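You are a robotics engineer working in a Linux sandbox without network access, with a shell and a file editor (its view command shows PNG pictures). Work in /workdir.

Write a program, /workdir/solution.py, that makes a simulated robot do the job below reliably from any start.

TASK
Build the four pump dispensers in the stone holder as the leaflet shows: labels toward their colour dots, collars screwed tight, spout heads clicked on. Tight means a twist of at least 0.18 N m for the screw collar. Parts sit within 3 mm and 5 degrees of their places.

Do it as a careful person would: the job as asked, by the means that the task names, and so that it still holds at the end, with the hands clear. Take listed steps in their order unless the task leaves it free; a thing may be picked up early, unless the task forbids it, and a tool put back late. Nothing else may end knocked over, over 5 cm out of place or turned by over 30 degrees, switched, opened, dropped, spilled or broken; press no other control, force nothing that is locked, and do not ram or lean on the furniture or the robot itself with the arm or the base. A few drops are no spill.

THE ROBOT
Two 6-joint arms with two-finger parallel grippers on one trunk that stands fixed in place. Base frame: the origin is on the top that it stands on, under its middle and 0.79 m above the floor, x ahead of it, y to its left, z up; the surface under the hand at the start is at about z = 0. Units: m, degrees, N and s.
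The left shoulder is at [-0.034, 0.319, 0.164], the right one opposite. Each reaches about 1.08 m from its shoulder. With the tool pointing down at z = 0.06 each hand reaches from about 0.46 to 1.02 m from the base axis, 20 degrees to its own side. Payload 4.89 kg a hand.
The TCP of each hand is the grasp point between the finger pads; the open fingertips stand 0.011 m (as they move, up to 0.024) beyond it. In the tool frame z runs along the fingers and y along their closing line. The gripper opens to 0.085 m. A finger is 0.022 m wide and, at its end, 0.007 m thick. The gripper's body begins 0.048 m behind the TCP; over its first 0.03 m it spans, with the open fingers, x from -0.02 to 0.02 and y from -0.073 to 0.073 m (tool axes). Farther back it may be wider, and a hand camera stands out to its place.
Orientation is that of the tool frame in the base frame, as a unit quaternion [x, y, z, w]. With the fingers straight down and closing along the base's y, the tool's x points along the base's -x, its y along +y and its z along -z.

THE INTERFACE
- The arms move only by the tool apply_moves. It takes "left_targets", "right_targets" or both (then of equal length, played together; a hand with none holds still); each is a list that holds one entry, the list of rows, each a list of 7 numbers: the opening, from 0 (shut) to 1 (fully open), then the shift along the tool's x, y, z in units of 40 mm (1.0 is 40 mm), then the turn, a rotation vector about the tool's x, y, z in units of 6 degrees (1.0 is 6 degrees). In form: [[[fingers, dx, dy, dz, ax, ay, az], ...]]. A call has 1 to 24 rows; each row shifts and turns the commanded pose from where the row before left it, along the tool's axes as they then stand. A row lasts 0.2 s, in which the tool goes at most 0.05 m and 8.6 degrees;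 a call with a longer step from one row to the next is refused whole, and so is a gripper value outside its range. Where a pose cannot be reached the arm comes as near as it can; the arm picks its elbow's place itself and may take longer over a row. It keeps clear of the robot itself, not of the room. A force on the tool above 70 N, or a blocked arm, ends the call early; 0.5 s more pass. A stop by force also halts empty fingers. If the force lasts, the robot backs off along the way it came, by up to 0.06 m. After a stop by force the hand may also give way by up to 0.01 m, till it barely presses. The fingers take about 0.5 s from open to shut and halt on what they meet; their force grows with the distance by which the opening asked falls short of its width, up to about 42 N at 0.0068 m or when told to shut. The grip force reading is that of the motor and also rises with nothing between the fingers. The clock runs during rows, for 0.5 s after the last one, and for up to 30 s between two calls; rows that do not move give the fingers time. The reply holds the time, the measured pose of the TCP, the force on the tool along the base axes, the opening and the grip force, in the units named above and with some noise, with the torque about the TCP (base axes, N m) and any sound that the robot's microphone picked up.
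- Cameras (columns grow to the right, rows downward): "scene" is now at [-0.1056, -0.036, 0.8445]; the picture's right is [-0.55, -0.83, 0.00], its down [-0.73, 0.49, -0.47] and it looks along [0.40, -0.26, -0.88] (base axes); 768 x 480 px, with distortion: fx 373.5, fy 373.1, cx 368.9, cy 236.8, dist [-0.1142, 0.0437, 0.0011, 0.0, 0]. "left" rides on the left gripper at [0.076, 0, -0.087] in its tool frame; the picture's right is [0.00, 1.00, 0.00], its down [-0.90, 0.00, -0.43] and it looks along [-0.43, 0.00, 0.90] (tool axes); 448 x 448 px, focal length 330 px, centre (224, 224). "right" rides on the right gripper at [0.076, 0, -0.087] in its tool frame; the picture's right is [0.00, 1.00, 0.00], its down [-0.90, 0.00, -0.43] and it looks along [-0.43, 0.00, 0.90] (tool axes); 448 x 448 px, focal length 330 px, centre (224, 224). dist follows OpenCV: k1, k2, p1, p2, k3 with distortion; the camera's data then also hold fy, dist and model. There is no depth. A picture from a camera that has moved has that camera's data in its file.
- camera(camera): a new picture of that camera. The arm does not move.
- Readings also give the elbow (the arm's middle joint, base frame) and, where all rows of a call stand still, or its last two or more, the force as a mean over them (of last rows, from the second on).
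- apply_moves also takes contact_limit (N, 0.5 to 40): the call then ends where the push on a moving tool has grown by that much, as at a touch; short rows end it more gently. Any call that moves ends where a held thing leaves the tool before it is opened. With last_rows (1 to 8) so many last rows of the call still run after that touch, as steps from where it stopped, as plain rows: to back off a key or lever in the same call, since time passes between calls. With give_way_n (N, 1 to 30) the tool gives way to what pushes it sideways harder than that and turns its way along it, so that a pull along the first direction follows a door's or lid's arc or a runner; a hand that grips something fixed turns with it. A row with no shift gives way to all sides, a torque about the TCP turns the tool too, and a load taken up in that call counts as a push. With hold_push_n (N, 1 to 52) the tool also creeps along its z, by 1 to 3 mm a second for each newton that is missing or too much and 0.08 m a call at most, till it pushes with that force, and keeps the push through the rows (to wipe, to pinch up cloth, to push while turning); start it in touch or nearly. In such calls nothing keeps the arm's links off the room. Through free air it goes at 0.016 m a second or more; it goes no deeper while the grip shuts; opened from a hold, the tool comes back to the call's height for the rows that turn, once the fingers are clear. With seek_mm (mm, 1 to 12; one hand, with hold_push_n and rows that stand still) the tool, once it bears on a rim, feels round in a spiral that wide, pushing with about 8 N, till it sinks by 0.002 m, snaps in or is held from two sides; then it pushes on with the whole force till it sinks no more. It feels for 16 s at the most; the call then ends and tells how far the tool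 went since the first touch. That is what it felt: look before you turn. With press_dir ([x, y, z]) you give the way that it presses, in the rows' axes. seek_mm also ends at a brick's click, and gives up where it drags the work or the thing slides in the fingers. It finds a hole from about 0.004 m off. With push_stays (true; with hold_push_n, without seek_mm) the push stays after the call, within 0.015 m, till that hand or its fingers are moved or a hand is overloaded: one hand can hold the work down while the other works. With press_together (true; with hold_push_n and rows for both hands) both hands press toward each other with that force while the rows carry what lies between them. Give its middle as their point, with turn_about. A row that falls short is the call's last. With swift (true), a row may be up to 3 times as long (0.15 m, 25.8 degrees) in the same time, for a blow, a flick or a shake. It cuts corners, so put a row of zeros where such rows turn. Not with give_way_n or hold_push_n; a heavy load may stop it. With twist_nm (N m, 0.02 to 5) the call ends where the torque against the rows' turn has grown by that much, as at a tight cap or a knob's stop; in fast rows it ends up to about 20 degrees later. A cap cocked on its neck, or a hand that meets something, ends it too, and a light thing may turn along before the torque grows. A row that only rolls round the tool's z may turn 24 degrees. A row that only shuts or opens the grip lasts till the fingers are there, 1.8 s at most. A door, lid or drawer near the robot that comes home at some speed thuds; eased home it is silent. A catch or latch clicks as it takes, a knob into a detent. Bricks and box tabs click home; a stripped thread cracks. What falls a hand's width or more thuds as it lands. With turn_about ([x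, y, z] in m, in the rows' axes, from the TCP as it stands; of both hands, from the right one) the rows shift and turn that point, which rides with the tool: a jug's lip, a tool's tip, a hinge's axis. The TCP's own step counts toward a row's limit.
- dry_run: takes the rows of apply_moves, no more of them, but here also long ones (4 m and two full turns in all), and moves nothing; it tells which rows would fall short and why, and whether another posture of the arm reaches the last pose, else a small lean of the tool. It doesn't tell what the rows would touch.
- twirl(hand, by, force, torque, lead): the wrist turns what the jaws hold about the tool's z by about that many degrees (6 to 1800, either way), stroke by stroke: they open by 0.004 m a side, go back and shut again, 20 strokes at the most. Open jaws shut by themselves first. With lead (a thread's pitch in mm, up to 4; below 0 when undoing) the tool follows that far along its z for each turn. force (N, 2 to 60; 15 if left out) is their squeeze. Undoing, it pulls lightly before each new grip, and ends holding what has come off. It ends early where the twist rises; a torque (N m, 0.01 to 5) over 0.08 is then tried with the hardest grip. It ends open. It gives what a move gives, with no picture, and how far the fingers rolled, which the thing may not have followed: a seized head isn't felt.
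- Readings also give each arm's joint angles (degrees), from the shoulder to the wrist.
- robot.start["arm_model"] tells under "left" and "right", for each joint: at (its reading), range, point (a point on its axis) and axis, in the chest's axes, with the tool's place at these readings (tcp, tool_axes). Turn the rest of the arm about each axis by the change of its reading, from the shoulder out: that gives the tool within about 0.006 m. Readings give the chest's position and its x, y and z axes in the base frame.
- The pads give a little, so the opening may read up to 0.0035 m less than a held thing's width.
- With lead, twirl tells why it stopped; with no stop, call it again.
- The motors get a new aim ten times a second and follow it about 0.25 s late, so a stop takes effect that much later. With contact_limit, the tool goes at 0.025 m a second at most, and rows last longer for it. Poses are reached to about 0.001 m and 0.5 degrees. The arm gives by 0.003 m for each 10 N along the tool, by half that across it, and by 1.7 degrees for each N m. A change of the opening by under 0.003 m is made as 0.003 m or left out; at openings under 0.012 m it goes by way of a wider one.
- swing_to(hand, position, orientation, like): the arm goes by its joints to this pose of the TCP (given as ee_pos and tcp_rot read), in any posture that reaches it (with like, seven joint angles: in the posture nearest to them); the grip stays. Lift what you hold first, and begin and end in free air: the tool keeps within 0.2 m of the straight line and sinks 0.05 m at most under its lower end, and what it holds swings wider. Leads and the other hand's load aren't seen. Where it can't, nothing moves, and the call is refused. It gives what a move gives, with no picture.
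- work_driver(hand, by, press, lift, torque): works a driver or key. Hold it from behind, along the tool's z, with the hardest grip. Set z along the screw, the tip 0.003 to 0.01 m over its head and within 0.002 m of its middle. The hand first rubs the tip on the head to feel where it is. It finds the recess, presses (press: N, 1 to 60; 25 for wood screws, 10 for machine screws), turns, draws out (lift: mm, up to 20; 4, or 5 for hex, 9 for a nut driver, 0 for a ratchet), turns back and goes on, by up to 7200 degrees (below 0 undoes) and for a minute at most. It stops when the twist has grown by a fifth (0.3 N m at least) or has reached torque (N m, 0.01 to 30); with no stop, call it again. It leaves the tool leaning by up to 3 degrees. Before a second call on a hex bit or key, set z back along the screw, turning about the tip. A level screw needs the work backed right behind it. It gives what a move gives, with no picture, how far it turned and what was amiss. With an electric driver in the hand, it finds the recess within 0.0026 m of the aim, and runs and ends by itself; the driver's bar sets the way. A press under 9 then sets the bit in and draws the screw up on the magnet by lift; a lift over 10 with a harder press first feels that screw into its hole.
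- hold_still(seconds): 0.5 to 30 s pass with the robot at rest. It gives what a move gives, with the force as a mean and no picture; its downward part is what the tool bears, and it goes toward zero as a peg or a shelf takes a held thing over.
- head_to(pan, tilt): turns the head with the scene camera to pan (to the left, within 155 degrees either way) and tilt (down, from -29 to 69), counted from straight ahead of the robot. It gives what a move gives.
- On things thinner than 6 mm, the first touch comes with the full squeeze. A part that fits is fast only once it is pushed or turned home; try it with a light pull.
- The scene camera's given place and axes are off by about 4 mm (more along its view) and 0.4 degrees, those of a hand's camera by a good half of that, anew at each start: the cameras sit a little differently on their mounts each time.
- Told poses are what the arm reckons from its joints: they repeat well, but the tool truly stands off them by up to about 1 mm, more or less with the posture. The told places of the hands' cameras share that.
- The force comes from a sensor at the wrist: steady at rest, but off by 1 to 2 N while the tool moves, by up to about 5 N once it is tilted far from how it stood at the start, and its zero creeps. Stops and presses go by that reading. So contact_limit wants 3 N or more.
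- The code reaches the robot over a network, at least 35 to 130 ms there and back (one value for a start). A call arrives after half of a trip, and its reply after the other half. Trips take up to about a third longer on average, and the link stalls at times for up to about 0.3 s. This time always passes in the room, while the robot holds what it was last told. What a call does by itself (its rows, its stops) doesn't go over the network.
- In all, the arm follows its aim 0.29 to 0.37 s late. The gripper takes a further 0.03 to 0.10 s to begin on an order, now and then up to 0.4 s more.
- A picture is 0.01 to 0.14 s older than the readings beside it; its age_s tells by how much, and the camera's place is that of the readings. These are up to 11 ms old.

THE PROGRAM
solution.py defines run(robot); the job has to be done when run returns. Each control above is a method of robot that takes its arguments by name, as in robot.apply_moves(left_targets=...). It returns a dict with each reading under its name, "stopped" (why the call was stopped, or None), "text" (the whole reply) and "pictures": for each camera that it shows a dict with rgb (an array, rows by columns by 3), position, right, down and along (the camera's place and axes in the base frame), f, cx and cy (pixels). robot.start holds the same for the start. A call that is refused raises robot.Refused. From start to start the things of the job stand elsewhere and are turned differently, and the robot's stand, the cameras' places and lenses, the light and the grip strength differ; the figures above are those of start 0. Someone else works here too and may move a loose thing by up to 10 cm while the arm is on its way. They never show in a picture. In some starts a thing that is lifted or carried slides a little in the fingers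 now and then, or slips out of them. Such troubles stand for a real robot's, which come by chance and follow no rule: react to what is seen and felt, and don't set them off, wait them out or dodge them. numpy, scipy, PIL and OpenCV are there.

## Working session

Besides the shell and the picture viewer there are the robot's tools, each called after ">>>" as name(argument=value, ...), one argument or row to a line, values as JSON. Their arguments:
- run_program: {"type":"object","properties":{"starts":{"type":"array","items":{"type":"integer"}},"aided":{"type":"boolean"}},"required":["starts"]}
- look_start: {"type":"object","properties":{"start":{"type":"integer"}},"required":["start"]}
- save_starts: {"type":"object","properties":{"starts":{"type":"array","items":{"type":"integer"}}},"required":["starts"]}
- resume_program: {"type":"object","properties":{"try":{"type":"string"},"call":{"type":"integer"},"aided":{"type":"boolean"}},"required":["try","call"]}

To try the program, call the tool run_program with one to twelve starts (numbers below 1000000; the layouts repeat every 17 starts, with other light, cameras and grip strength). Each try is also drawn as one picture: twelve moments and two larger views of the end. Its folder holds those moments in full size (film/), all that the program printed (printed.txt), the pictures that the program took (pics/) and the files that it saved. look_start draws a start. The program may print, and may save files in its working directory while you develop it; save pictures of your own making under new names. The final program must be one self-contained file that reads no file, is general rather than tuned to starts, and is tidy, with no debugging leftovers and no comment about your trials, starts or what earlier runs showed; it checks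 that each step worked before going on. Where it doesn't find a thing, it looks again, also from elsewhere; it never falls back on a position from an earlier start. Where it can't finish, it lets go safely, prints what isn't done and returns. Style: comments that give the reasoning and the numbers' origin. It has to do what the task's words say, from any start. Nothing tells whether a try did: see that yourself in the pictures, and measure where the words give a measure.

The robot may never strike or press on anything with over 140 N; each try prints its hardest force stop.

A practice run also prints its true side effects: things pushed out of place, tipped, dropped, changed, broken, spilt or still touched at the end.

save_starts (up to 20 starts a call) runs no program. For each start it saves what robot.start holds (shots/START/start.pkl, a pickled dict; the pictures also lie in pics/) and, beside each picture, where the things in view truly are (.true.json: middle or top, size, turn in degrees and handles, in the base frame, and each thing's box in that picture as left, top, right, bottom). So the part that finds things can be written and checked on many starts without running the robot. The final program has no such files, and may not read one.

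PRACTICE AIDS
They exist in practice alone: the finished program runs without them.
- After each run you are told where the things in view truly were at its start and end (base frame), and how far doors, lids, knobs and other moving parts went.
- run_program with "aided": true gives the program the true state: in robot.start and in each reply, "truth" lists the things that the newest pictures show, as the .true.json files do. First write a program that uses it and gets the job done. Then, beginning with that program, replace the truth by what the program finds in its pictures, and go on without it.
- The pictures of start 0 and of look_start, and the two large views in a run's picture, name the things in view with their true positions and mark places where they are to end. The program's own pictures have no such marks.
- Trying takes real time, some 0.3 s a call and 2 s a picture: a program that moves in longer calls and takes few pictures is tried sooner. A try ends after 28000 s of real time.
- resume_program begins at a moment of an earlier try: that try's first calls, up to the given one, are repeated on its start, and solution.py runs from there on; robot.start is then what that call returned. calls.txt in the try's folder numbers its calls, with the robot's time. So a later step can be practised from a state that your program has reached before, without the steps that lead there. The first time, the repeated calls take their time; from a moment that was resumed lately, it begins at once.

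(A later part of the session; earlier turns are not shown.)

```bash
cd /workdir; cat src/d_eyes.py
```

```text
# ---------------------------------------------------------------------------------------------
# Seeing. A part is found and measured by laying the edges of its shape over those of pictures.
# ---------------------------------------------------------------------------------------------
CAMERA_PLACE = np.array([0.076, 0.0, -0.087])                              # as given, tool frame
CAMERA_AXES = turn("y", -25.5) @ np.array([[0, -1, 0], [1, 0, 0], [0, 0, 1.0]])   # right, down, along
SURE = 0.5          # a thing is there if this share of its edges is; clutter gives up to about 0.45
CLEAR_EDGE = 0.06   # change of brightness per pixel, as a share of it, that counts as a full edge
# Spots on each thing that are dark or pale in any light: holes, black and white plastic, stone.
TONES = {"holder": ("pale", [(x, 0.033, HOLDER_TOP) for x in POCKET_X] + [(x, -0.03, HOLDER_TOP) for x in (-0.068, 0, 0.068)]),
         "bottle": ("dark", [(0, 0, 0.093)]), "pump": ("pale", [(0, 0, 0.072), (0, 0, 0.095)]),
         "collar": ("dark", [(0, 0, 0.015)]), "head": ("dark", [(0, 0, 0.012), (0, -0.022, 0.016)])}
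SIGHT = np.append([0.0015, 0.003, 0.005, 0.008], np.arange(0.012, 0.16, 0.005))   # steps along a ray


@functools.lru_cache(None)
def outline(solid):
    """Points around a block, a millimetre apart or 120 in all, and the outward directions."""
    x, y, _, _, half_x, half_y, corner, _, _ = solid
    angle = np.radians(np.add.outer([0, 90, 180, 270], np.linspace(0, 90, 10)).ravel())
    centres = np.repeat([[1, 1], [-1, 1], [-1, -1], [1, -1]], 10, 0) * [half_x - corner, half_y - corner]
    loop = centres + corner * np.column_stack([np.cos(angle), np.sin(angle)]) + [x, y]
    loop, angle = np.vstack([loop, loop[:1]]), np.append(angle, 2 * np.pi)
    length = np.append(0, np.cumsum(np.linalg.norm(np.diff(loop, axis=0), axis=1)))
    count = min(int(length[-1] / 0.001) + 1, 120)
    marks = (np.arange(count) + 0.5) * length[-1] / count
    angle, zero = np.interp(marks, length, angle), 0 * marks
    return (np.column_stack([np.interp(marks, length, c) for c in loop.T] + [zero]),
            np.column_stack([np.cos(angle), np.sin(angle), zero]), loop)


def shape_edges(shape, eye):
    """Points on the edges of a shape as seen from the eye, and the edges' directions."""
    points, directions, which = [], [], []
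    for k, (solid, shown) in enumerate(shape):
        around, outward, loop = outline(solid)
        bottom, top = solid[7:]
        facing = ((eye - around) * outward).sum(1) > 0
        for letter, z, part in (("t", top, np.s_[:]), ("b", bottom, np.s_[:]), ("o", top, facing != (eye[2] > top))):
            if letter in shown:
                points.append(around[part] + z * UP)
                directions.append(np.cross(UP, outward[part]))
                which += ['%d%s' % (k, letter)] * len(around[part])
        if "s" in shown and facing.any():
            off = wrap(bearing(loop - eye[:2]) - bearing(solid[:2] - eye[:2]))
            heights = np.arange(bottom + 0.001, top - 0.0005, 0.001)
            for x, y in loop[[off.argmin(), off.argmax()]]:
                points.append([x, y, 0] + np.outer(heights, UP))
                directions.append(np.tile(UP, (len(heights), 1)))
                which += ['%ds' % k] * len(heights)
    return np.vstack(points), np.vstack(directions), np.array(which)


class Picture:
    def __init__(self, data, p, axes, hand):
        """The camera stands at p; hand lists the fingers and their load, which hide things."""
        self.rgb, self.f, self.centre = data["rgb"].astype(np.float32), data["f"], np.array([data["cx"], data["cy"]])
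        self.p, self.axes, self.hand = p, axes, hand
        self.size = len(self.rgb)
        smooth = cv2.GaussianBlur(self.rgb, (0, 0), 0.7)
        self.slopes = [cv2.Scharr(smooth, -1, *d, scale=1 / 32) for d in ((1, 0), (0, 1))]
        # Edges are judged against the brightness around them; the added share keeps grain out.
        self.level = cv2.GaussianBlur(self.rgb.mean(-1), (0, 0), 3) + 0.25 * np.median(self.rgb.mean(-1)) + 4
        self.maps = {}

    def tones(self):
        """Where the picture is dark and where it is pale, against the brightness of the bench."""
        smooth = cv2.blur(self.rgb, (3, 3))
        most, least = smooth.max(-1), smooth.min(-1)
        bench = np.median(most[self.free])
        return {"dark": minimum_filter(most, 5) < 0.65 * bench,
                "pale": maximum_filter((least > 0.6 * bench) & (least > 0.65 * most), 5)}

    def free(self):
        """Where the camera sees past the hand, worked out for squares of four pixels."""
        v, u = grid(*[np.arange(2.0, self.size, 4)] * 2)
        rays = unit(np.column_stack([u - self.centre[0], v - self.centre[1], 0 * u + self.f])) @ self.axes.T
        return self.shows(self.p + 0.19 * rays, self.hand).reshape(self.size // 4, -1).repeat(4, 0).repeat(4, 1)

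    def project(self, points):
        v = (points - self.p) @ self.axes
        return self.centre - 0.5 + self.f * v[..., :2] / np.maximum(v[..., 2:], 0.01)

    def pixels(self, points):
        """Rows and columns; what lies outside the picture comes to its border, which is not free."""
        pixels = np.rint(self.project(points)).clip(0, self.size - 1).astype(int)
        return pixels[..., 1], pixels[..., 0]

    def faces(self, thing):
        """Whether the thing is in the picture or near its border."""
        return abs(self.project(thing.middle) - self.centre).max() < 0.75 * self.size

    def sample(self, image, pixels, smooth=cv2.INTER_LINEAR):
        flat = pixels.reshape(len(pixels), -1, 2).astype(np.float32)
        values = cv2.remap(image, flat, None, smooth, borderMode=cv2.BORDER_REPLICATE)
        return values.reshape(pixels.shape[:-1] + image.shape[2:])

    def shows(self, points, things, framed=True):
        """Which of the points lie in the picture with none of the things in front of them."""
        pixels = self.project(points)
        shown = ((pixels > 4) & (pixels < self.size - 5)).all(-1) | (not framed)
        sight = unit(self.p - points)
        for thing in things:
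            if shown.any():
                ray = points[shown, None] + SIGHT[:, None] * sight[shown, None]
                shown[shown] = thing.depth(ray).max(-1) < 0.0002
        return shown

    def edges(self, thing, others, spacing, framed=True):
        """The thing's edge points in sight, about so many pixels apart, and their normals in
        the picture."""
        points, directions, which = shape_edges(thing.shape, (self.p - thing.p) @ thing.axes)
        points, directions = thing.p + points @ thing.axes.T, directions @ thing.axes.T
        pixels = self.project(points)
        steps = np.minimum(np.linalg.norm(np.diff(pixels, axis=0), axis=1), spacing)
        keep = np.diff(np.append(0, np.cumsum(steps)) // spacing, prepend=-1) > 0
        keep[keep] = self.shows(points[keep], [thing] + others, framed)
        along = unit(self.project(points[keep] + 0.0001 * directions[keep]) - pixels[keep])
        self.which = which[keep]
        return points[keep], along[:, ::-1] * [1, -1]

    @staticmethod
    def strength(dx, dy, nx, ny):
        """How strongly the colours change along a normal, and along it only."""
        size = lambda v: np.sqrt((v * v).mean(-1))
        return size(dx * nx + dy * ny) - 0.7 * size(dx * ny - dy * nx)

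    def edge_maps(self, slack):
        """For eight directions, how clear an edge there is within so many pixels."""
        if slack not in self.maps:
            angles = np.arange(8, dtype=np.float32) * np.pi / 8
            maps = np.array([self.strength(*self.slopes, np.cos(a), np.sin(a)) / self.level for a in angles])
            maps = maximum_filter(np.clip(maps / CLEAR_EDGE, 0, 1), (1, 2 * slack + 1, 2 * slack + 1))
            self.maps[slack] = maps - 0.5 * np.roll(maps, 4, 0)   # print has edges every way
        return self.maps[slack]

    def nearest_edges(self, points, normals, reach):
        """For each point, the offset (pixels) along its normal to the best edge, and how clear it is."""
        offsets = np.arange(-reach, reach + 0.1, 0.25)
        pixels = self.project(points)
        line = pixels[:, None] + offsets[:, None] * normals[:, None]
        dx, dy = (self.sample(slope, line, cv2.INTER_CUBIC) for slope in self.slopes)
        strength = self.strength(dx, dy, normals[:, None, :1], normals[:, None, 1:])
        strength = strength / self.sample(self.level, pixels)[:, None] / CLEAR_EDGE
        before, here, after = strength[:, :-2], strength[:, 1:-1], strength[:, 2:]
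        peaks = np.where((here >= before) & (here > after), np.maximum(here, 0), 0)
        best = np.arange(len(points)), (np.sqrt(peaks) * (1 - 0.6 * (offsets[1:-1] / reach) ** 2)).argmax(1)
        bend = np.maximum(2 * here[best] - before[best] - after[best], 1e-6)
        between = np.clip(0.5 * (after[best] - before[best]) / bend, -0.5, 0.5)
        return offsets[1:-1][best[1]] + 0.25 * between, np.minimum(peaks[best], 1)


def fit(things, pictures, others, spread, frame=np.eye(3), pivot=None, reaches=(3, 2.5, 2, 1.5, 1.5)):
    """Moves the things, as one, till their edges lie on those in the pictures. spread tells how
    far off they may be: three shifts (m) and three turns (degrees) along the frame's axes."""
    spread = np.append(spread[:3], np.radians(spread[3:]))
    pivot = things[0].middle if pivot is None else pivot
    change, first = np.zeros(6), things
    for reach in reaches:
        slopes, offsets, weights, info = [], [], [], []
        for picture in pictures:
            for thing in things:
                hiding = [t for t in things if t is not thing] + others + picture.hand
                points, normals = picture.edges(thing, hiding, 2.0)
                if len(points):
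                    offset, clear = picture.nearest_edges(points, normals, reach)
                    arms = points - pivot - frame @ change[:3]
                    moves = [0 * arms + a for a in frame.T] + [np.cross(a, arms) for a in frame.T]
                    shifts = picture.project(points + 1e-5 * np.array(moves)) - picture.project(points)
                    slopes.append((shifts * normals).sum(-1).T / 1e-5)
                    offsets.append(offset)
                    weights.append(clear)
                    info.append((picture, thing.kind, picture.which, points, normals))
        if sum(map(len, offsets)) < 12:
            return None
        slopes, offsets, clear = np.vstack(slopes) * spread, np.concatenate(offsets), np.concatenate(weights)
        step, prior = np.zeros(6), change / np.maximum(spread, 1e-9)
        for _ in range(6):   # neighbouring points err alike: four of them weigh as one of 0.5 pixels
            weight = clear / (1 + ((offsets - slopes @ step) / (0.4 * reach)) ** 2) ** 2
            step = np.linalg.solve(slopes.T * weight @ slopes + np.eye(6), slopes.T @ (weight * offsets) - prior)
        change = change + step * spread
        swing = Rotation.from_rotvec(frame @ change[3:]).as_matrix()
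        things = [t.moved(pivot + frame @ change[:3] + swing @ (t.p - pivot), swing @ t.axes) for t in first]
    left = offsets - slopes @ step
    things[0].score = np.mean(clear * (abs(left) < 1))
    things[0].info = info, left, clear, np.sqrt(np.diag(np.linalg.inv(slopes.T * weight @ slopes + np.eye(6)))) * spread
    return things[0]


def match(thing, pictures, others, shifts, slack, held=False):
    """How well the pictures show the thing, give or take slack (m), at each of these shifts from
    where it is; from 0 to 1."""
    found, looked, most = 0, 0, 12
    for picture in (picture for picture in pictures if picture.faces(thing)):
        blur = int(np.clip(np.rint(slack * picture.f / np.linalg.norm(thing.middle - picture.p) - 0.5), 1, 5))
        points, normals = picture.edges(thing, others + picture.hand * held, 1.5 + blur, framed=False)
        v, u = picture.pixels(points + shifts[:, None])
        shown = picture.free[v, u] | held
        directions = np.rint(bearing(normals) / 22.5).astype(int) % 8
        found = found + (picture.edge_maps(blur)[directions, v, u] * shown).sum(1)
        looked, most = looked + shown.sum(1), max(most, len(points))
    return found / np.maximum(looked, 0.7 * most)   # a glimpse of a corner is not enough


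def calibrate(data):
    """The camera's true place and axes in the tool's frame, from a picture of the open fingers.
    It is said to be off by about 2 mm and 0.25 degrees."""
    picture, pads = Picture(data, CAMERA_PLACE, CAMERA_AXES, []), Thing("pads", (0, 0, 0))
    shifts = np.column_stack(grid(*[np.arange(-0.008, 0.0081, 0.0007)] * 3))
    pads.p = shifts[match(pads, [picture], [], shifts, 0.0005, held=True).argmax()]
    pads = fit([pads], [picture], [], [0.004] * 3 + [0.35] * 3, pivot=pads.p + CAMERA_PLACE)
    return pads.axes.T @ (CAMERA_PLACE - pads.p), pads.axes.T @ CAMERA_AXES, pads.score


def has_tones(thing, picture, shifts):
    """Whether the picture shows the thing's place, at each shift, and is as dark or pale there
    as the thing would make it."""
    tone, spots = TONES[thing.kind]
    if thing.kind in ("bottle", "collar") and thing.lying:   # their dark holes only show from above
        return picture.free[picture.pixels(thing.middle + shifts)]
    pixels = [picture.pixels(thing.at(*spot) + shifts) for spot in spots]
    shown, fits = np.array([picture.free[at] for at in pixels]), np.array([picture.tones[tone][at] for at in pixels])
    return (shown.mean(0) > 0.7) & (fits | ~shown).all(0)


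def search(poses, pictures, others, low, high, count):
    """Up to count things that rest in one of the poses, with their middles between two corners
    of the bench; the clearest first."""
    step = 0.006 if poses[0].kind == "holder" else 0.003
    x, y = grid(np.arange(low[0], high[0], step), np.arange(low[1], high[1], step))
    places = np.column_stack([x, y, 0 * x])
    cells = (x - low[0]) // 0.07 * 100 + (y - low[1]) // 0.07   # over a cell, a thing looks much the same
    guesses = []
    for pose in poses:
        likely = np.any([has_tones(pose, picture, places) for picture in pictures], 0)
        for cell in np.unique(cells[likely]):
            here = places[likely & (cells == cell)]
            thing = pose.moved(pose.p + here.mean(0), pose.axes)
            scores = match(thing, pictures, near(thing, others), here - here.mean(0), 0.7 * step) + 0 * here[:, 0]
            for _ in range(2):
                best = here[scores.argmax()]
                guesses.append((scores.max(), pose.moved(pose.p + best, pose.axes)))
                scores = scores * (np.linalg.norm(here - best, axis=1) > 0.02)
    tried, found = [], []
    for score, guess in sorted(guesses, key=lambda guess: -guess[0]):
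        if score < 0.15 or len(tried) >= 3 * count + 8:
            break
        if sum(np.linalg.norm(guess.middle - t.middle) < 0.012 for t in tried) < 2:
            tried.append(guess)
            seen = settle_on(guess, pictures, others)
            if seen: seen.coarse = score
            found += [seen] if seen and any(has_tones(seen, picture, np.zeros(3)) for picture in pictures) else []
    best = []
    for thing in sorted(found, key=lambda thing: -thing.score):
        if not any(thing.overlaps(t) for t in others + best):
            best.append(thing)
    return best[:count]


def near(thing, others):
    return [t for t in others if np.linalg.norm((t.p - thing.p)[:2]) < 0.15 + 0.1 * (t.kind in ("holder", "rack"))
            or thing.kind == "holder"]


def settle_on(thing, pictures, others, height=0.003):
    """The thing, fitted as one that rests on something. Round things keep their yaw."""
    tilt, yaw = 6 * thing.lying, 6 * (thing.lying or thing.kind not in ROUND)
    return fit([thing], [p for p in pictures if p.faces(thing)], near(thing, others),
               [0.004, 0.004, height * (thing.kind != "holder"), tilt, tilt, yaw], reaches=(5, 3.5, 2.5, 2, 1.5, 1.5))


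def measure(thing, pictures, others):
    """The thing as the pictures show it, if the last of them has it within about 10 mm of where
    it is thought to be; else None."""
    shifts = np.column_stack(grid(*[np.arange(-0.009, 0.0091, 0.0015)] * 2, [0.0]))
    turns = [0] if thing.kind in ROUND and not thing.lying else [0, -2, 2] if thing.kind == "holder" else [0, -8, 8]
    guesses = [thing.turned(turn("z", angle)) for angle in turns]
    scores = np.array([match(guess, pictures[-1:], near(thing, others), shifts, 0.001) + 0 * shifts[:, 0] for guess in guesses])
    k, i = np.unravel_index((scores - 5 * np.linalg.norm(shifts, axis=1)).argmax(), scores.shape)
    seen = settle_on(guesses[k].turned(np.eye(3), shifts[i]), pictures, others)
    if seen is None:
        return None
    # Pictures tell the distance less well than a known floor does. Pumps hang 3 mm over their tray.
    floors = np.array([0.009] if thing.kind == "pump" and thing.upright else [0, TRAY])
    drop = floors[abs(floors - seen.floor).argmin()] - seen.floor
    seen.drop = drop
    if abs(drop) < 0.005:
        sight = seen.middle - pictures[-1].p
        seen = settle_on(seen.turned(np.eye(3), sight * drop / sight[2]), pictures, others, 0)
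    return seen if seen and shown_share(seen, pictures[-1], others) > SURE else None


def shown_share(thing, picture, others):
    """The share of the thing's edges that the picture shows where they should be."""
    points, normals = picture.edges(thing, near(thing, others) + picture.hand, 2.0)
    if len(points) < 12:
        return 0.0
    offsets, clear = picture.nearest_edges(points, normals, 2.5)
    return np.mean(clear * (abs(offsets) < 1.25))


def in_hand(load, picture):
    """The load, in the tool's frame, as it now sits in the fingers; None if it isn't seen there.
    It may have slid down between the pads, or turned about the line between them."""
    tool, thing = picture.hand[0], load.carried_by(picture.hand[0].p, picture.hand[0].axes)
    bare = copy.copy(picture)
    bare.hand = [tool]
    pads = tool.p + (fingertip(GRIP[load.kind][0]) - 0.008) * tool.axes[:, 2]
    x, y, down = grid(np.arange(-0.003, 0.0031, 0.001), [-0.001, 0, 0.001], np.arange(-0.006, 0.03, 0.001))
    shifts = np.outer(x, tool.axes[:, 0]) + np.outer(y, tool.axes[:, 1]) - np.outer(down, UP)
    best = -1, None, None
    for angle in np.arange(-24, 25, 3):
        swing = Rotation.from_rotvec(angle * tool.axes[:, 1], degrees=True).as_matrix()
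        guess = thing.moved(pads + swing @ (thing.p - pads), swing @ thing.axes)
        scores = match(guess, [bare], [], shifts, 0.0006, held=True) + 0 * x
        scores = scores - 0.004 * abs(angle) - 15 * np.hypot(x, y) - 0.04 * np.minimum(abs(down) / 0.003, 1)
        if scores.max() > best[0]:
            best = scores.max(), guess, shifts[scores.argmax()]
    _, guess, shift = best
    # Sliding and shifting sideways look much alike: unless it clearly slid, trust the grip's height.
    slid = abs(shift[2]) > 0.0025
    along = np.cross(tool.axes[:, 1], UP)
    seen = fit([guess.turned(np.eye(3), shift if slid else shift + shift[2] * (thing.middle - picture.p) / (picture.p - thing.middle)[2])], [bare], [],
               [0.0007 if slid else 0.002, 0.001, 0.003 if slid else 0.0004, 0.7, 2, 2 * (load.kind not in ROUND)],
               np.column_stack([along, np.cross(UP, along), UP]), pads + shift)
    return seen.seen_from(tool.p, tool.axes) if seen and seen.score > 0.3 else None


def colours_at(points, thing, picture, others):
    shown = picture.shows(points, [thing] + near(thing, others) + picture.hand)
    return picture.rgb[picture.pixels(points[shown])], shown.mean()


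def hue(colours):
    """A colour by its ratios, which light changes little, and only a quarter of its brightness."""
    level = np.log(np.median(colours, 0) + 8)
    return level - 0.75 * level.mean()


def read_bottle(bottle, pictures, others):
    """Notes the bottle's colour, and turns its front to the side that bears the label."""
    sides = [bottle.moved(bottle.p, bottle.axes @ turn("z", 90 * k)) for k in range(4)]
    on_label = np.column_stack(grid(np.linspace(-0.012, 0.012, 7), [-0.022], np.linspace(0.037, 0.063, 9)))
    beside = np.column_stack(grid(np.linspace(-0.012, 0.012, 7), [-0.022], [0.024, 0.028, 0.071]))
    shoulder = np.column_stack(grid(np.linspace(-0.014, 0.014, 7), [-0.015, -0.017], [0.0762]))
    paleness, body = np.full(4, np.nan), []
    for k, side in enumerate(sides):
        ratios = []
        for picture in pictures:
            look = lambda points: colours_at(side.p + points @ side.axes.T, side, picture, others)
            (label, share), (plain, plain_share) = look(on_label), look(beside)
            body += list(plain if bottle.lying else look(shoulder)[0])
            if unit(picture.p - side.at(0, -0.022, 0.05)) @ -side.axes[:, 1] > 0.2 and min(share, plain_share) > 0.3:
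                ratios.append(np.percentile(label.min(1), 70) / (np.median(plain.min(1)) + 1))
        paleness[k] = np.median(ratios) if ratios else np.nan
    if bottle.colour is None and len(body) > 10:
        bottle.colour = hue(body)
    bottle.paleness = paleness
    # White paper is far paler than any of the plastics. Three bare sides tell the fourth.
    if not bottle.faced and (np.nan_to_num(paleness).max() > 1.35 or np.isnan(paleness).sum() == 1):
        bottle.axes, bottle.faced = sides[np.nan_to_num(paleness, nan=1.35).argmax()].axes, True
```

```bash
cd /workdir; cat src/e_job.py src/f_steps.py
```

```text
# ---------------------------------------------------------------------------------------------
# Taking and placing.
# ---------------------------------------------------------------------------------------------
# Width between the pads, opening to come down with, and the height over the part's foot that the
# pads stay above: a bottle is held by its upper body, a pump by the boss over its flange.
GRIP = {"bottle": (0.044, 0.060, 0.048), "pump": (0.0135, 0.034, 0.0735),
        "collar": (0.030, 0.046, 0.003), "head": (0.020, 0.036, 0.003)}
HOVER_PICK, HOVER_PLACE = 0.128, 0.160   # heights of a part's foot: over the rack, over the heads
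LEANS = np.array([0.0, 15, 25, 35, 45])


def grip_pose(thing, heading, lean):
    """The tool's pose on an upright part. Its axis crosses the pads 6 mm from their tips."""
    width, _, low = GRIP[thing.kind]
    axes, angle = pointing(heading, lean), np.radians(lean)
    height = low + 0.006 * np.cos(angle) + 0.011 * np.sin(angle)
    return thing.p + np.multiply.outer(height, UP) - (fingertip(width) - 0.006) * axes[..., 2], axes


def hover_rise(thing, hover):
    return max(hover - thing.p[2], 0.03)


class Plan:
    """Which hand takes which part to which place, and how it is turned at either end."""
    def __init__(self, cost, hand, thing, goal, lean, heading, goal_heading):
        self.cost, self.hand, self.thing, self.goal = cost, hand, thing, goal
        self.lean, self.heading, self.goal_heading = lean, heading, goal_heading


class Job:
    def __init__(self, robot):
        self.robot = robot
        self.arms = {hand: Arm(robot, hand) for hand in ("left", "right")}
        self.room = Room(robot.start["pictures"]["scene"]["position"])
        self.eyes = Eyes(robot)
        self.holder, self.rack = None, []
        self.loose = []                       # parts that are still to be fitted
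        self.built = [[] for _ in POCKET_X]   # the kinds of part that each pocket has got
        self.hand = "left"                    # the one that is out; the other one is parked

    # ----- what stands where -----
    def home(self, kind, pocket):
        """A part as it is to end."""
        return Thing(kind, self.holder.at(POCKET_X[pocket], 0, POCKET_FLOOR + HOME[kind]), self.holder.yaw)

    def things(self):
        fitted = [self.home(kind, k) for k, kinds in enumerate(self.built) for kind in kinds]
        return self.loose + fitted + [self.holder] * (self.holder is not None)

    def blocks(self, but=None, reach=0.0):
        """All that is known to be in the way, but for the parts whose axis is at `but`."""
        keep = lambda t: but is None or t.kind == "holder" or np.linalg.norm((t.p - but)[:2]) > 0.004
        return self.rack + [b for thing in self.things() if keep(thing) for b in thing.blocks()]

    # ----- getting about -----
    def tool_balls(self, width, load=None):
        balls = [(*load.at(x, y, z), r) for x, y, z, r in BALLS[load.kind]] if load else []
        return np.vstack([hand_balls(width)] + balls)

    def travel(self, arm, goal, opening=None):
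        """Takes the arm to a posture, over and around everything."""
        for _ in range(3):
            width = arm.width if opening is None else max(arm.width, opening)
            path = self.room.path(arm.hand, arm.q, goal, self.tool_balls(width, arm.load), self.blocks(),
                                  self.arms[OTHER[arm.hand]].q)
            if path is None:
                raise Trouble(f"the {arm.hand} arm finds no clear way")
            if arm.follow(path, opening):
                raise Trouble(f"the {arm.hand} arm was stopped: {arm.reply['stopped']}")
            if np.linalg.norm(arm.p - forward(arm.hand, goal)[0][7]) < 0.015 and abs(arm.q - goal).max() < 6:
                return
        raise Trouble(f"the {arm.hand} arm did not arrive")

    def use(self, hand):
        """Parks the other arm and returns this one."""
        other = self.arms[OTHER[hand]]
        if abs(other.q - PARKED[other.hand]).max() > 6:
            self.travel(other, PARKED[other.hand])
        self.hand = hand
        return self.arms[hand]

    def unfold(self, arm):
        """An arm may start bent over backwards, elbow down. Rows can't bring it out of that."""
        usual = inverse(arm.hand, arm.p, arm.axes)
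        if abs(usual - arm.q)[:5].max() < 5:
            return
        for q1, q2 in ((-24, 80), (-30, 95), (-15, 70), (-24, 54)):
            try:
                return arm.swing(np.array([np.clip(arm.q[0], -160, 160), q1, q2, q1 + q2, 90, np.clip(arm.q[5], -160, 160)]))
            except self.robot.Refused:
                continue
        raise Trouble(f"the {arm.hand} arm can't be brought into its working posture")

    # ----- choosing a hand and a grip -----
    def column_costs(self, hand, thing, headings, leans, opening, hover):
        """What it costs to work on this part straight up and down; infinite where it can't be done."""
        p, axes = grip_pose(thing, headings, leans)
        rise = hover_rise(thing, hover) * np.array([0, 0.1, 0.25, 0.5, 0.75, 1])
        q = inverse(hand, p[:, None] + rise[:, None] * UP, axes[:, None])
        balls, other, blocks = hand_balls(opening), PARKED[OTHER[hand]], self.blocks(thing.p)
        leeway = self.room.leeway(hand, q[:, 0], balls, blocks, other, True)
        ok = leeway > 0
        leeway[ok] = np.minimum(self.room.leeway(hand, q[ok], balls, blocks, other, True).min(-1),
                                self.room.leeway(hand, q[ok, -1], balls, blocks, other, False) + 0.004)
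        # Room for the fingers counts most, then an upright tool, then joints far from their ends.
        strain = np.maximum(abs(q[..., 5]).max(-1) - 140, 0) + np.maximum(30 - q[..., 2].min(-1), 0)
        cost = 2500 * np.maximum(0.008 - leeway, 0) + 0.4 * leans + 0.2 * strain + 0.02 * abs(q[:, 0, 5])
        return np.where(leeway > 0, cost, np.inf)

    def plans(self, hand, thing, goal):
        """The best way for each lean of the tool, for this hand to bring the thing to its goal."""
        width, opening, _ = GRIP[thing.kind]
        if thing.kind in ("pump", "collar"):   # round: either end may be turned at will
            headings, leans = grid(np.arange(0.0, 360, 10), LEANS)
            goal_headings = headings
        else:   # a bottle is held by any two opposite sides, a head across its spout
            sides = np.arange(0, 360, 90) if thing.kind == "bottle" else np.add.outer([90, 270], [-12, 0, 12]).ravel()
            sides, leans = grid(sides, LEANS[:3])
            headings, goal_headings = thing.yaw + sides, goal.yaw + sides
        here = self.column_costs(hand, thing, headings, leans, opening, HOVER_PICK)
        if not np.isfinite(here).any():
            return []
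        there = self.column_costs(hand, goal, goal_headings, leans, width + 0.010, HOVER_PLACE)
        if thing.kind in ("pump", "collar"):
            pairs = [[np.argmin(np.where(leans == lean, cost, np.inf)) for cost in (here, there)] for lean in LEANS]
            pairs = [(i, j) for (i, j), lean in zip(pairs, LEANS) if leans[i] == leans[j] == lean]
        else:
            here = here + 0.6 * abs(wrap(sides, 90))
            pairs = [(i, i) for i in range(len(here))]
        return [Plan(here[i] + there[j], hand, thing, goal, leans[i], headings[i], goal_headings[j])
                for i, j in pairs if np.isfinite(here[i] + there[j])]

    def hover(self, hand, thing, heading, lean, height):
        p, axes = grip_pose(thing, heading, lean)
        return inverse(hand, p + hover_rise(thing, height) * UP, axes)

    def passable(self, plan):
        """Whether the arm gets to the part, on to its goal, and back to its parking place."""
        stops = [self.arms[plan.hand].q, self.hover(plan.hand, plan.thing, plan.heading, plan.lean, HOVER_PICK),
                 self.hover(plan.hand, plan.goal, plan.goal_heading, plan.lean, HOVER_PLACE), PARKED[plan.hand]]
        load = plan.thing.seen_from(*grip_pose(plan.thing, plan.heading, plan.lean))
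        empty, loaded = hand_balls(Arm.FULL), self.tool_balls(GRIP[load.kind][0], load)
        legs = [(empty, self.blocks()), (loaded, self.blocks(plan.thing.p)), (empty, self.blocks() + plan.goal.blocks())]
        return all(self.room.path(plan.hand, a, b, balls, blocks, PARKED[OTHER[plan.hand]]) is not None
                   for a, b, (balls, blocks) in zip(stops, stops[1:], legs))

    def choose(self, pairs):
        """The best plan for any of these (thing, goal) pairs, or None. Changing hands costs extra."""
        plans = [plan for thing, goal in pairs for hand in self.arms for plan in self.plans(hand, thing, goal)]
        plans.sort(key=lambda plan: plan.cost + 8 * (plan.hand != self.hand))
        return next((plan for plan in plans[:12] if self.passable(plan)), None)

    # ----- looking -----
    def view(self, hand, target, distance, headings, pitches):
        """The nearest posture from which the hand's camera has a free sight of the target. The
        camera stands off it toward one of the headings and looks down at one of the pitches."""
        heading, pitch = grid(headings, pitches)
        axes = pointing(heading, 14 - pitch)   # 14 degrees off the tool's z is clear of the fingers
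        eye = target + distance * apply(turn("z", heading) @ turn("y", pitch), UP)
        q = inverse(hand, eye - axes @ CAMERA_PLACE, axes)
        other, blocks = PARKED[OTHER[hand]], self.blocks()
        leeway = self.room.leeway(hand, q, hand_balls(Arm.FULL), blocks, other, False)
        sight = target + np.linspace(0.025 / distance, 1, 25)[:, None, None] * (eye - target)
        hidden = distances(sight, self.blocks(target) + [post(SHOULDER, 0.07, 0.23)]).min(0) < 0.005
        cost = np.where((leeway > 0.003) & ~hidden, np.abs((q - self.arms[hand].q) * [1, 1, 1, 0.5, 0.5, 0.2]).sum(-1), np.inf)
        return q[np.argmin(cost)] if np.isfinite(cost).any() else None

    def look_at(self, target, distance, headings=range(0, 360, 15), pitches=(0, 12, 24), hands=None):
        """A picture of the target by whichever hand can take one, or None."""
        for hand in hands or (self.hand, OTHER[self.hand]):
            q = self.view(hand, np.asarray(target, float), distance, headings, pitches)
            if q is not None and self.arms[hand].load is None:
                try:
                    self.travel(self.use(hand), q, Arm.FULL)
                except Trouble:
                    continue
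                return self.eyes.take(self.arms[hand])
        return None

    def survey(self):
        pictures = []
        for x, y, pitches in ((0.33, 0.16, [20]), (0.33, -0.02, [20]), (0.31, -0.20, [10]), (0.31, -0.38, [10]), (0.30, -0.56, [10, 20, 30])):
            pictures.append(self.look_at((x, y, 0), 0.42, range(90, 200, 15) if y < -0.3 else [180], pitches, ["left"]))
        pictures = [p for p in pictures if p]
        self.holder = self.eyes.search("holder", pictures)[0]
        for kind in STEPS:
            self.loose += self.eyes.search(kind, pictures)
        pumps = np.array([t.p for t in self.loose if t.kind == "pump"])
        along = np.linalg.svd(pumps - pumps.mean(0))[2][0]
        self.rack = [block(pumps.mean(0), 0.128, 0.016, 0.049, bearing(along))]
        print('SURVEY', len(pictures), [(t.kind, t.p.tolist(), round(t.yaw)) for t in self.loose])
        shots = [self.look_at(self.holder.at(x, 0, HOLDER_TOP), 0.24, hands=["left"]) for x in (-0.06, 0.06)]
        self.holder = self.eyes.measure(self.holder, [s for s in shots if s])

    # ----- the single steps -----
    def settle(self, arm, p, axes):
        """Goes to a pose and takes out what error is left."""
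        for _ in range(2):
            if arm.line(p, axes, rest=1):
                raise Trouble(f"the {arm.hand} arm was stopped: {arm.reply['stopped']}")
            if np.linalg.norm(arm.p - p) < 0.0004:
                break
        if np.linalg.norm(arm.p - p) > 0.003:
            raise Trouble(f"the {arm.hand} arm does not get where it should")

    def pick(self, plan):
        arm, thing = self.use(plan.hand), plan.thing
        width, opening, low = GRIP[thing.kind]
        side = plan.heading - thing.yaw
        self.travel(arm, self.hover(arm.hand, thing, plan.heading, plan.lean, HOVER_PICK), Arm.FULL)
        pictures = []
        for gap in (HEIGHT[thing.kind] - low + 0.018, HEIGHT[thing.kind] - low + 0.004):
            pictures.append(self.eyes.take(arm))
            seen = self.eyes.measure(thing, pictures)
            if seen is None:
                self.loose.remove(thing)
                raise Trouble(f"a {thing.kind} is not where it was")
            thing.p, thing.axes = seen.p, seen.axes
            heading = plan.heading if thing.kind in ("pump", "collar") else thing.yaw + side
            p, axes = grip_pose(thing, heading, plan.lean)
            arm.line(p + gap * UP, axes, opening=opening, rest=1)
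        if arm.line(p, axes, step=0.005, contact_limit=5):
            raise Trouble(f"the fingers met something beside a {thing.kind}")
        DBG('at grip', arm, p, axes)
        load = thing.seen_from(arm.p, arm.axes)
        load.p[1] = 0   # the fingers centre it
        if abs(arm.grip(0) - width) > 0.003:
            raise Trouble(f"the fingers did not close on a {thing.kind}")
        DBG('shut', arm)
        arm.load = load
        self.loose.remove(thing)
        self.eyes.take(arm)
        arm.line(arm.p + hover_rise(thing, HOVER_PICK) * UP, step=0.02)
        DBG('lifted', arm)

    def holding(self, arm, goal, axes=None):
        """The tool pose that puts the load's foot on the goal's, with the load turned as the goal
        is; a round load is only set upright, from the given tool axes."""
        load = arm.load
        if load.kind in ("pump", "collar"):
            now = axes @ load.axes[:, 2]
            axes = Rotation.from_rotvec(np.cross(now, UP)).as_matrix() @ axes
        else:
            axes = goal.axes @ load.axes.T
        return goal.p - axes @ load.p, axes

    def place(self, plan, pocket):
        arm, kind = self.arms[plan.hand], plan.thing.kind
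        goal = self.home(kind, pocket)
        p, axes = grip_pose(goal, plan.goal_heading, plan.lean)
        p = p + hover_rise(goal, HOVER_PLACE) * UP
        # Stop a little short, so that the load does not hide its place from the camera.
        shifts = np.outer([0.035, 0.02, 0], turn("z", plan.goal_heading)[:, 0])
        q = inverse(arm.hand, p - shifts, axes)
        free = self.room.leeway(arm.hand, q, self.tool_balls(arm.width, arm.load), self.blocks(), self.arms[OTHER[arm.hand]].q, False) > 0
        self.travel(arm, q[np.argmax(free) if free.any() else -1])
        picture = self.eyes.take(arm)
        load = self.eyes.in_hand(arm, picture)
        print('   in hand', kind, arm.load.p, '->', load and load.p, load and np.round(Rotation.from_matrix(load.axes.T @ arm.load.axes).as_rotvec(degrees=True), 1))
        if load is None:
            arm.load = None
            raise Trouble(f"a {kind} slipped out")
        arm.load = load
        self.holder = self.eyes.measure(self.holder, [picture]) or self.holder
        goal = self.home(kind, pocket)
        p, axes = self.holding(arm, goal, axes)
        entry = {"bottle": 0.022, "pump": 0.070, "collar": 0.044, "head": 0.0125}[kind]
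        arm.line(p + hover_rise(goal, HOVER_PLACE) * UP, axes)
        self.settle(arm, p + (entry + 0.005) * UP, axes)
        DBG('over', arm, p, axes)
        self.eyes.take(arm)
        limit = {"bottle": 8, "pump": 5, "collar": 4, "head": 4}[kind]
        arm.line(p - 0.003 * UP, axes, step=0.005, contact_limit=limit)
        DBG('in', arm, p, axes)
        if kind == "head":
            arm.line(arm.p - 0.014 * UP, axes, step=0.003, contact_limit=17)
            DBG('push', arm, p, axes)
        arm.grip(GRIP[kind][0] + 0.010)
        arm.load = None
        self.built[pocket].append(kind)
        arm.line(p + hover_rise(goal, HOVER_PLACE) * UP, axes, opening=None)
        picture = self.eyes.take(arm)
        seen = self.eyes.measure(goal, [picture])
        print('   PLACED', kind, pocket, seen and (seen.p - goal.p), seen and round(wrap(seen.yaw - goal.yaw)))

    def tighten(self, pocket):
        """Screws a collar down, stroke by stroke, till it resists with more than the twist asked."""
        collar = self.home("collar", pocket)
        collar.p[2] += 0.0085
        headings = np.arange(0.0, 360, 10)
        best = None
        for hand in ("left", "right"):
            free = np.isfinite(self.column_costs(hand, collar, headings, 0 * headings, 0.044, HOVER_PLACE))
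            for i in np.flatnonzero(free):   # screwing turns clockwise, toward lower headings
                run = next((n for n in range(1, 19) if not free[i - n]), 19) - 1
                q = self.hover(hand, collar, headings[i], 0, HOVER_PLACE)
                run = min(run, int(abs(q[5] - 170) // 10) if hand == "right" else int(abs(q[5] + 170) // 10))
                score = run - 0.005 * abs(q - self.arms[hand].q).sum() - 6 * (hand == "right")
                if best is None or score > best[0]:
                    best = score, hand, headings[i], 10.0 * run
        _, hand, heading, stroke = best
        arm = self.use(hand)
        self.travel(arm, self.hover(hand, collar, heading, 0, HOVER_PLACE), 0.044)
        self.eyes.take(arm)
        p, axes = grip_pose(collar, heading, 0)
        self.settle(arm, p + 0.025 * UP, axes)
        self.eyes.take(arm)
        arm.line(p, axes, step=0.005, contact_limit=5)
        print('   screw', hand, heading, stroke)
        turned = 0
        while turned < 1500:
            arm.grip(0)
            before, start = arm.torque[2], arm.axes
            count = int(stroke // 20) + 1
            row = [0, 0, 0, 0.003 * stroke / 360 / count / 0.04, 0, 0, stroke / count / 6]
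            stopped = arm.play([row] * count, twist_nm=0.25)["stopped"]
            went = (bearing(start[:, 0]) - bearing(arm.axes[:, 0]) + 20) % 360 - 20
            turned += went
            DBG('stroke %.0f %.3f' % (went, arm.torque[2] - before), arm, p)
            if stopped:
                arm.play([[0, 0, 0, 0, 0, 0, -4.5 / 6]])
                DBG('back', arm, p)
                arm.grip(0.044)
                break
            arm.grip(0.044)
            count = int(went // 22) + 1
            arm.play([[0.044 / 0.085, 0, 0, 0, 0, 0, -went / count / 6]] * count)
        arm.line(p + hover_rise(collar, HOVER_PLACE) * UP)
        picture = self.eyes.take(arm)
        for kind in STEPS[:3]:
            goal = self.home(kind, pocket)
            seen = self.eyes.measure(goal, [picture])
            print('   SCREWED', round(turned), kind, pocket, seen and (seen.p - goal.p), seen and round(wrap(seen.yaw - goal.yaw)))

    def build(self):
        for arm in self.arms.values():
            self.eyes.take(arm)
        self.travel(self.arms["left"], PARKED["left"])
        self.unfold(self.arms["right"])
        self.use("left")
        self.survey()
        for kind in STEPS:
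            for _ in range(6):
                todo = [k for k in range(4) if kind not in self.built[k]]
                if not todo:
                    break
                todo.sort(key=lambda k: -np.linalg.norm((self.home(kind, k).p - SHOULDER)[:2]))
                pairs = [(t, self.home(kind, t.colour if kind == "bottle" else todo[0])) for t in self.loose if t.kind == kind]
                plan = self.choose(pairs)
                if plan is None:
                    print("NO PLAN", kind)
                    break
                print("PLAN", kind, plan.hand, plan.thing.p, plan.lean, plan.heading, plan.goal_heading, round(plan.cost))
                try:
                    self.pick(plan)
                    self.place(plan, plan.thing.colour if kind == "bottle" else todo[0])
                except Trouble as trouble:
                    arm = self.arms[plan.hand]
                    print("TROUBLE", trouble, arm.reply["text"][-400:])
                    if arm.load:
                        return
                    arm.line(arm.p + max(0.2 - arm.p[2], 0) * UP, opening=GRIP[kind][1])
                    s = self.look_at(plan.thing.p, 0.35)
                    for t in self.eyes.search(kind, [s]):
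                        if all(np.linalg.norm((t.p - o.p)[:2]) > 0.015 for o in self.things() if o.kind != "holder"):
                            print('   found', t.p, t.axes[2, 2])
                            self.loose.append(t)
            if kind == "collar":
                for k in range(4):
                    if "collar" in self.built[k]:
                        self.tighten(k)
        for k in (0, 3):
            self.look_at(self.home("collar", k).p, 0.25, pitches=(24, 35))
        self.travel(self.arms[self.hand], PARKED[self.hand])


def DBG(tag, arm, p=None, axes=None):
    print('     ', tag, 't', arm.reply['time'], '' if p is None else np.round((arm.p - p) * 1e3, 1), '' if axes is None else np.round(Rotation.from_matrix(axes.T @ arm.axes).as_rotvec(degrees=True), 1),
          'f', arm.force, 'm', arm.torque[2], 'w', arm.width, 'g', arm.reply[arm.hand + '_grasp_force'],
          [l[:70] for l in arm.reply['text'].split('\n') if not l.startswith(('left_', 'right_', 'chest', 'head pan', 'time')) and 'joints allow' not in l])


def run(robot):
    np.set_printoptions(precision=4, suppress=True, linewidth=200)
    job = Job(robot)
    try:
        job.build()
    finally:
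        job.eyes.save()
```

```bash
cd /workdir; ls dev tmp | head -120; cat dev/v.py; cat dev/d_aided.py; cat dev/sim.py; cat dev/logm.py
```

```text
dev:
bundle.py
d_aided.py
e1.py
e10.py
e2.py
e3.py
e4.py
e5.py
e6.py
e7.py
e8.py
e9.py
ecommon.py
kin.py
layouts.py
logm.py
mk_aided.sh
mont.py
sim.py
t2.py
t3.py
t4.py
t5.py
t6.py
t_kin.py
tune.py
tune2.py
v.py
vis.py
x1.py

tmp:
a.png
b.png
left.png
m.png
mount_016_start0.pkl
mount_018_start13.pkl
mount_018_start3.pkl
o1
o2
right.png
s1.txt
s2.txt
sc0.png
sc1.png
sc2.png
t1.py
t2.py
t3.py
t4.py
t5.py
t6.py
t7.py
t8.py
z.py
import sys,pickle,glob,time; sys.path.insert(0,'/workdir/dev')
from logm import sheet
for f in ('a_geometry','b_room','c_things','d_eyes'): exec(compile(open('/workdir/src/%s.py'%f).read(),f,'exec'))
np.set_printoptions(precision=2,suppress=True,linewidth=200)
NAMES = {'stone holder':'holder','square bottle':'bottle','dip tube pump':'pump','screw collar':'collar','spout head':'head'}
def truth(d):
    out=[]
    for t in d['truth']:
        if t['name'] in NAMES and t['tilt']<8:
            k=NAMES[t['name']]; th=Thing(k,np.array(t['centre'])-HEIGHT[k]/2*UP,t['yaw'])
            if k=='head': th.p=th.at(0,0.010,0)
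            out.append(th)
    return out
def mkpic(d,mount=None):
    place,cax=mount or (CAMERA_PLACE,CAMERA_AXES)
    A=np.array([d['right'],d['down'],d['along']]).T@CAMERA_AXES.T
    A=Rotation.from_matrix(A).as_matrix()
    h=Thing('hand',d['tcp'],axes=A); h.shape=hand_shape(d['width'])
    pic=Picture(d,d['tcp']+A@place,A@cax,[h]); pic.tool=(d['tcp'],A); return pic
def overlay(pic,items,centre=None,w=120,out=480,gain=None,others=[]):
    if centre is None: c=np.array([224,224]); w=448
    else: c=pic.project(centre)
    s=out/w; M=np.array([[-s,0,out/2+s*c[0]],[0,-s,out/2+s*c[1]]])
    im=cv2.warpAffine(pic.rgb,M,(out,out),flags=cv2.INTER_CUBIC)[...,::-1]
    im=np.clip(im*(gain or min(3,220/max(np.percentile(im,97),1))),0,255).astype(np.uint8).copy()
    for th,col in items:
        P,N=pic.edges(th,[t for t in pic.hand if t.kind!=th.kind]+others,2.0)
        for q in pic.project(P)@M[:,:2].T+M[:,2]: cv2.circle(im,tuple(np.round(q*8).astype(int)),8,col,-1,cv2.LINE_AA,3)
    return im
def load(r): return pickle.load(open('/workdir/runs/%s/log.pkl'%r,'rb'))
def mount_of(m): return CAMERA_PLACE+m[:3], Rotation.from_rotvec(m[3:]).as_matrix()@CAMERA_AXES
def mounts(run):
    x=pickle.load(open('/workdir/tmp/mount_%s.pkl'%run,'rb')); return {'left':mount_of(x[:6]),'right':mount_of(x[6:12])}
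RUNS=('016_start0','018_start3','018_start13')

import pickle
CAMERA_PLACE = np.array([0.076, 0.0, -0.087])
NAMES = {'holder': 'stone holder', 'bottle': 'square bottle', 'pump': 'dip tube pump', 'collar': 'screw collar', 'head': 'spout head'}
class Eyes:
    def __init__(self, robot):
        self.robot = robot; self.log = []
    def take(self, arm):
        import inspect
        d = self.robot.camera(camera=arm.hand); pic = dict(d['pictures'][arm.hand])
        pic.update(truth=d.get('truth', []), hand=arm.hand, tcp=arm.p.copy(), axes=arm.axes.copy(), width=arm.width, q=arm.q.copy(), load=arm.load and (arm.load.kind, arm.load.p.copy(), arm.load.axes.copy()), tag=inspect.stack()[1].function)
        self.log.append(pic); return pic
    def save(self):
        pickle.dump(self.log, open('log.pkl', 'wb'))
    def things(self, kind, pictures):
        out = []
        for pic in pictures[::-1]:
            for t in pic['truth']:
                if t['name'] != NAMES[kind]: continue
                th = Thing(kind, np.array(t['centre']) - HEIGHT[kind]/2*UP, t['yaw']); th.tilt = t['tilt']
                if kind == 'head': th.p = th.at(0, 0.010, 0)
                if kind == 'bottle':
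                    cols = []
                    for a in np.arange(0, 360, 30):
                        v = th.at(0.016*np.cos(np.radians(a)), 0.016*np.sin(np.radians(a)), 0.078) - pic['position']
                        u, w = [int(224 + 329.8*(v @ pic[k])/(v @ pic['along'])) for k in ('right', 'down')]
                        if 0 <= u < 448 and 0 <= w < 270: cols.append(pic['rgb'][w, u])
                    if len(cols) > 8:
                        r, g, b = np.median(cols, 0) + 1
                        th.colour = 3 if g > r else 1 if b > g else 0 if b < 0.3*r and r > 1.6*g and r > 85 else 2
                        th.rgb = (r, g, b)
                same = [o for o in out if np.linalg.norm(o.p - th.p) < 0.01]
                if not same: out.append(th)
                elif same[0].colour is None and th.colour is not None: same[0].colour = th.colour; same[0].rgb = th.rgb
        if kind == 'bottle' and len(out) == 4 and len({t.colour for t in out} - {None}) < 4:
            warm = sorted([t for t in out if t.colour in (0, 2)], key=lambda t: -t.rgb[0])
            if len(warm) == 2: warm[0].colour, warm[1].colour = 0, 2
        return out
    search = things
    def measure(self, thing, pictures):
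        c = [t for t in self.things(thing.kind, pictures[-1:]) if np.linalg.norm((t.p - thing.p)[:2]) < 0.012 and abs(t.p[2] - thing.p[2]) < 0.03]
        if c and c[0].tilt: print('   tilt', c[0].tilt)
        return c[0] if c else None
    def in_hand(self, arm, picture):
        th = self.measure(arm.load.carried_by(arm.p, arm.axes), [picture])
        if th is None: return None
        th = th.seen_from(arm.p, arm.axes)
        print('   true in hand', th.p)
        return th if np.linalg.norm(th.p - arm.load.p) > 0.0015 else arm.load
import pickle,time,sys,json,glob
src=''.join(open(f'/workdir/src/{f}.py').read() for f in ('a_geometry','b_room','c_things'))+'\nclass Eyes:\n    def __init__(s,r): pass\n'+open('/workdir/src/e_job.py').read()
exec(src)
np.set_printoptions(precision=3,suppress=True,linewidth=200)
class FakeRobot:
    start=pickle.load(open('/workdir/shots/12/start.pkl','rb'))
def layout(rng):
    """random layouts like the 17 known ones"""
    dy=rng.choice([0.1,0.05,0,-0.05,-0.1]); T=[]
    while True:
        H=Thing('holder',[rng.uniform(0.245,0.34),rng.uniform(-0.31,-0.155)+dy,0],rng.choice([0,180,90,-90])+rng.normal(0,12))
        pts=np.array([H.at(x,y,0) for x in np.linspace(-.14,.14,9) for y in (-.043,.043)])
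        if pts[:,1].min()>-0.40+dy and pts[:,1].max()<-0.06+dy and np.hypot(pts[:,0]-0.06,pts[:,1]+0.42).min()>0.12 and pts[:,0].max()<0.475: break
    for x in (0.206,0.272,0.338,0.404): T.append(Thing('pump',[x,-0.493+dy,0.009]))
    rack=[block((0.305,-0.493+dy),0.125,0.016,0.049)]
    def free(p,r): return distances(np.array([[p[0],p[1],0.01]]),rack+H.blocks()+[b for t in T for b in t.blocks()])[0]>r and np.hypot(p[0]-0.06,p[1]+0.42)>0.125
    def put(kind,f,r,yaw):
        while True:
            p=f()
            if free(p,r): T.append(Thing(kind,p,yaw)); return
    for x,y in ((0.42,-0.021),(0.42,0.057),(0.343,-0.021),(0.343,0.057)):
        if rng.random()<0.75 and free((x,y+dy),0.04): T.append(Thing('bottle',[x,y+dy,0.006],-90))
        else: put('bottle',lambda:[rng.uniform(.24,.435),rng.uniform(-0.03,0.12)+dy,0.006],0.045,rng.uniform(0,360))
    for i in range(4):
        if rng.random()<0.6: put('collar',lambda:[rng.uniform(.18,.425),-0.435+dy+rng.uniform(-.015,.015),0.006],0.026,0)
        else: put('collar',lambda:[rng.uniform(.14,.435),rng.choice([rng.uniform(-0.59,-0.525),rng.uniform(-0.39,-0.37)],p=[.8,.2])+dy,0.0],0.026,0)
        put('head',lambda:[rng.uniform(.16,.32),rng.uniform(-0.3,0.12)+dy,0.0],0.04,rng.uniform(0,360))
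    return H,T,rack
def simulate(seed):
    rng=np.random.default_rng(seed); job=Job(FakeRobot); job.holder,job.loose,job.rack=layout(rng)
    for h in job.arms: job.arms[h].q=PARKED[h].copy()
    order=rng.permutation(4)
    for t,c in zip([t for t in job.loose if t.kind=='bottle'],order): t.colour=c
    out=[]; t0=time.time()
    near=min(np.hypot(*(job.home('bottle',k).p-SHOULDER)[:2]) for k in range(4))
    for kind in STEPS:
        for n in range(4):
            todo=[k for k in range(4) if kind not in job.built[k]]
            todo.sort(key=lambda k:-np.hypot(*(job.home(kind,k).p-SHOULDER)[:2]))
            pairs=[(t,job.home(kind,t.colour if kind=='bottle' else todo[0])) for t in job.loose if t.kind==kind]
            plan=job.choose(pairs)
            if plan is None: out.append('FAIL-%s%s'%(kind,[np.round(t.p[:2],2).tolist() for t,g in pairs])); 
            if plan is None:
                job.loose=[t for t in job.loose if t.kind!=kind]
                for k in todo: job.built[k].append(kind)
                break
            job.loose.remove(plan.thing); job.built[plan.thing.colour if kind=='bottle' else todo[0]].append(kind)
            if plan.hand!=job.hand: job.arms[job.hand].q=PARKED[job.hand].copy()
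            job.hand=plan.hand; job.arms[plan.hand].q=job.hover(plan.hand,plan.goal,plan.goal_heading,plan.lean,HOVER_PLACE)
            out.append(plan.hand[0].upper()+('%.0f'%plan.lean if plan.lean else ''))
        out.append('|')
    print(seed,'rack %.2f near %.3f'%(job.rack[0][1],near),' '.join(out),'%.0fs'%(time.time()-t0),flush=True)
if __name__=='__main__':
    for s in range(int(sys.argv[1]),int(sys.argv[2])): simulate(s)
import sys,pickle,cv2,numpy as np
def sheet(ims,out,cols,scale=1):
    ims=[cv2.resize(i,None,fx=scale,fy=scale,interpolation=cv2.INTER_CUBIC if scale>=1 else cv2.INTER_AREA) for i in ims]
    while len(ims)%cols: ims.append(np.zeros_like(ims[0]))
    cv2.imwrite(out,np.vstack([np.hstack(ims[i:i+cols]) for i in range(0,len(ims),cols)]))
def show(p,label='',gain=None):
    im=p['rgb'][::-1,::-1,::-1].astype(float)
    g=gain or min(3,200/np.percentile(im,97))
    im=np.clip(im*g,0,255).astype(np.uint8).copy(); cv2.putText(im,label,(5,18),0,0.55,(0,255,255),1); return im
if __name__=='__main__':
    L=pickle.load(open(sys.argv[1]+'/log.pkl','rb'))
    sheet([show(L[int(i)],i+' '+L[int(i)]['tag']) for i in sys.argv[4:]],'tmp/m.png',int(sys.argv[2]),float(sys.argv[3]))
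```

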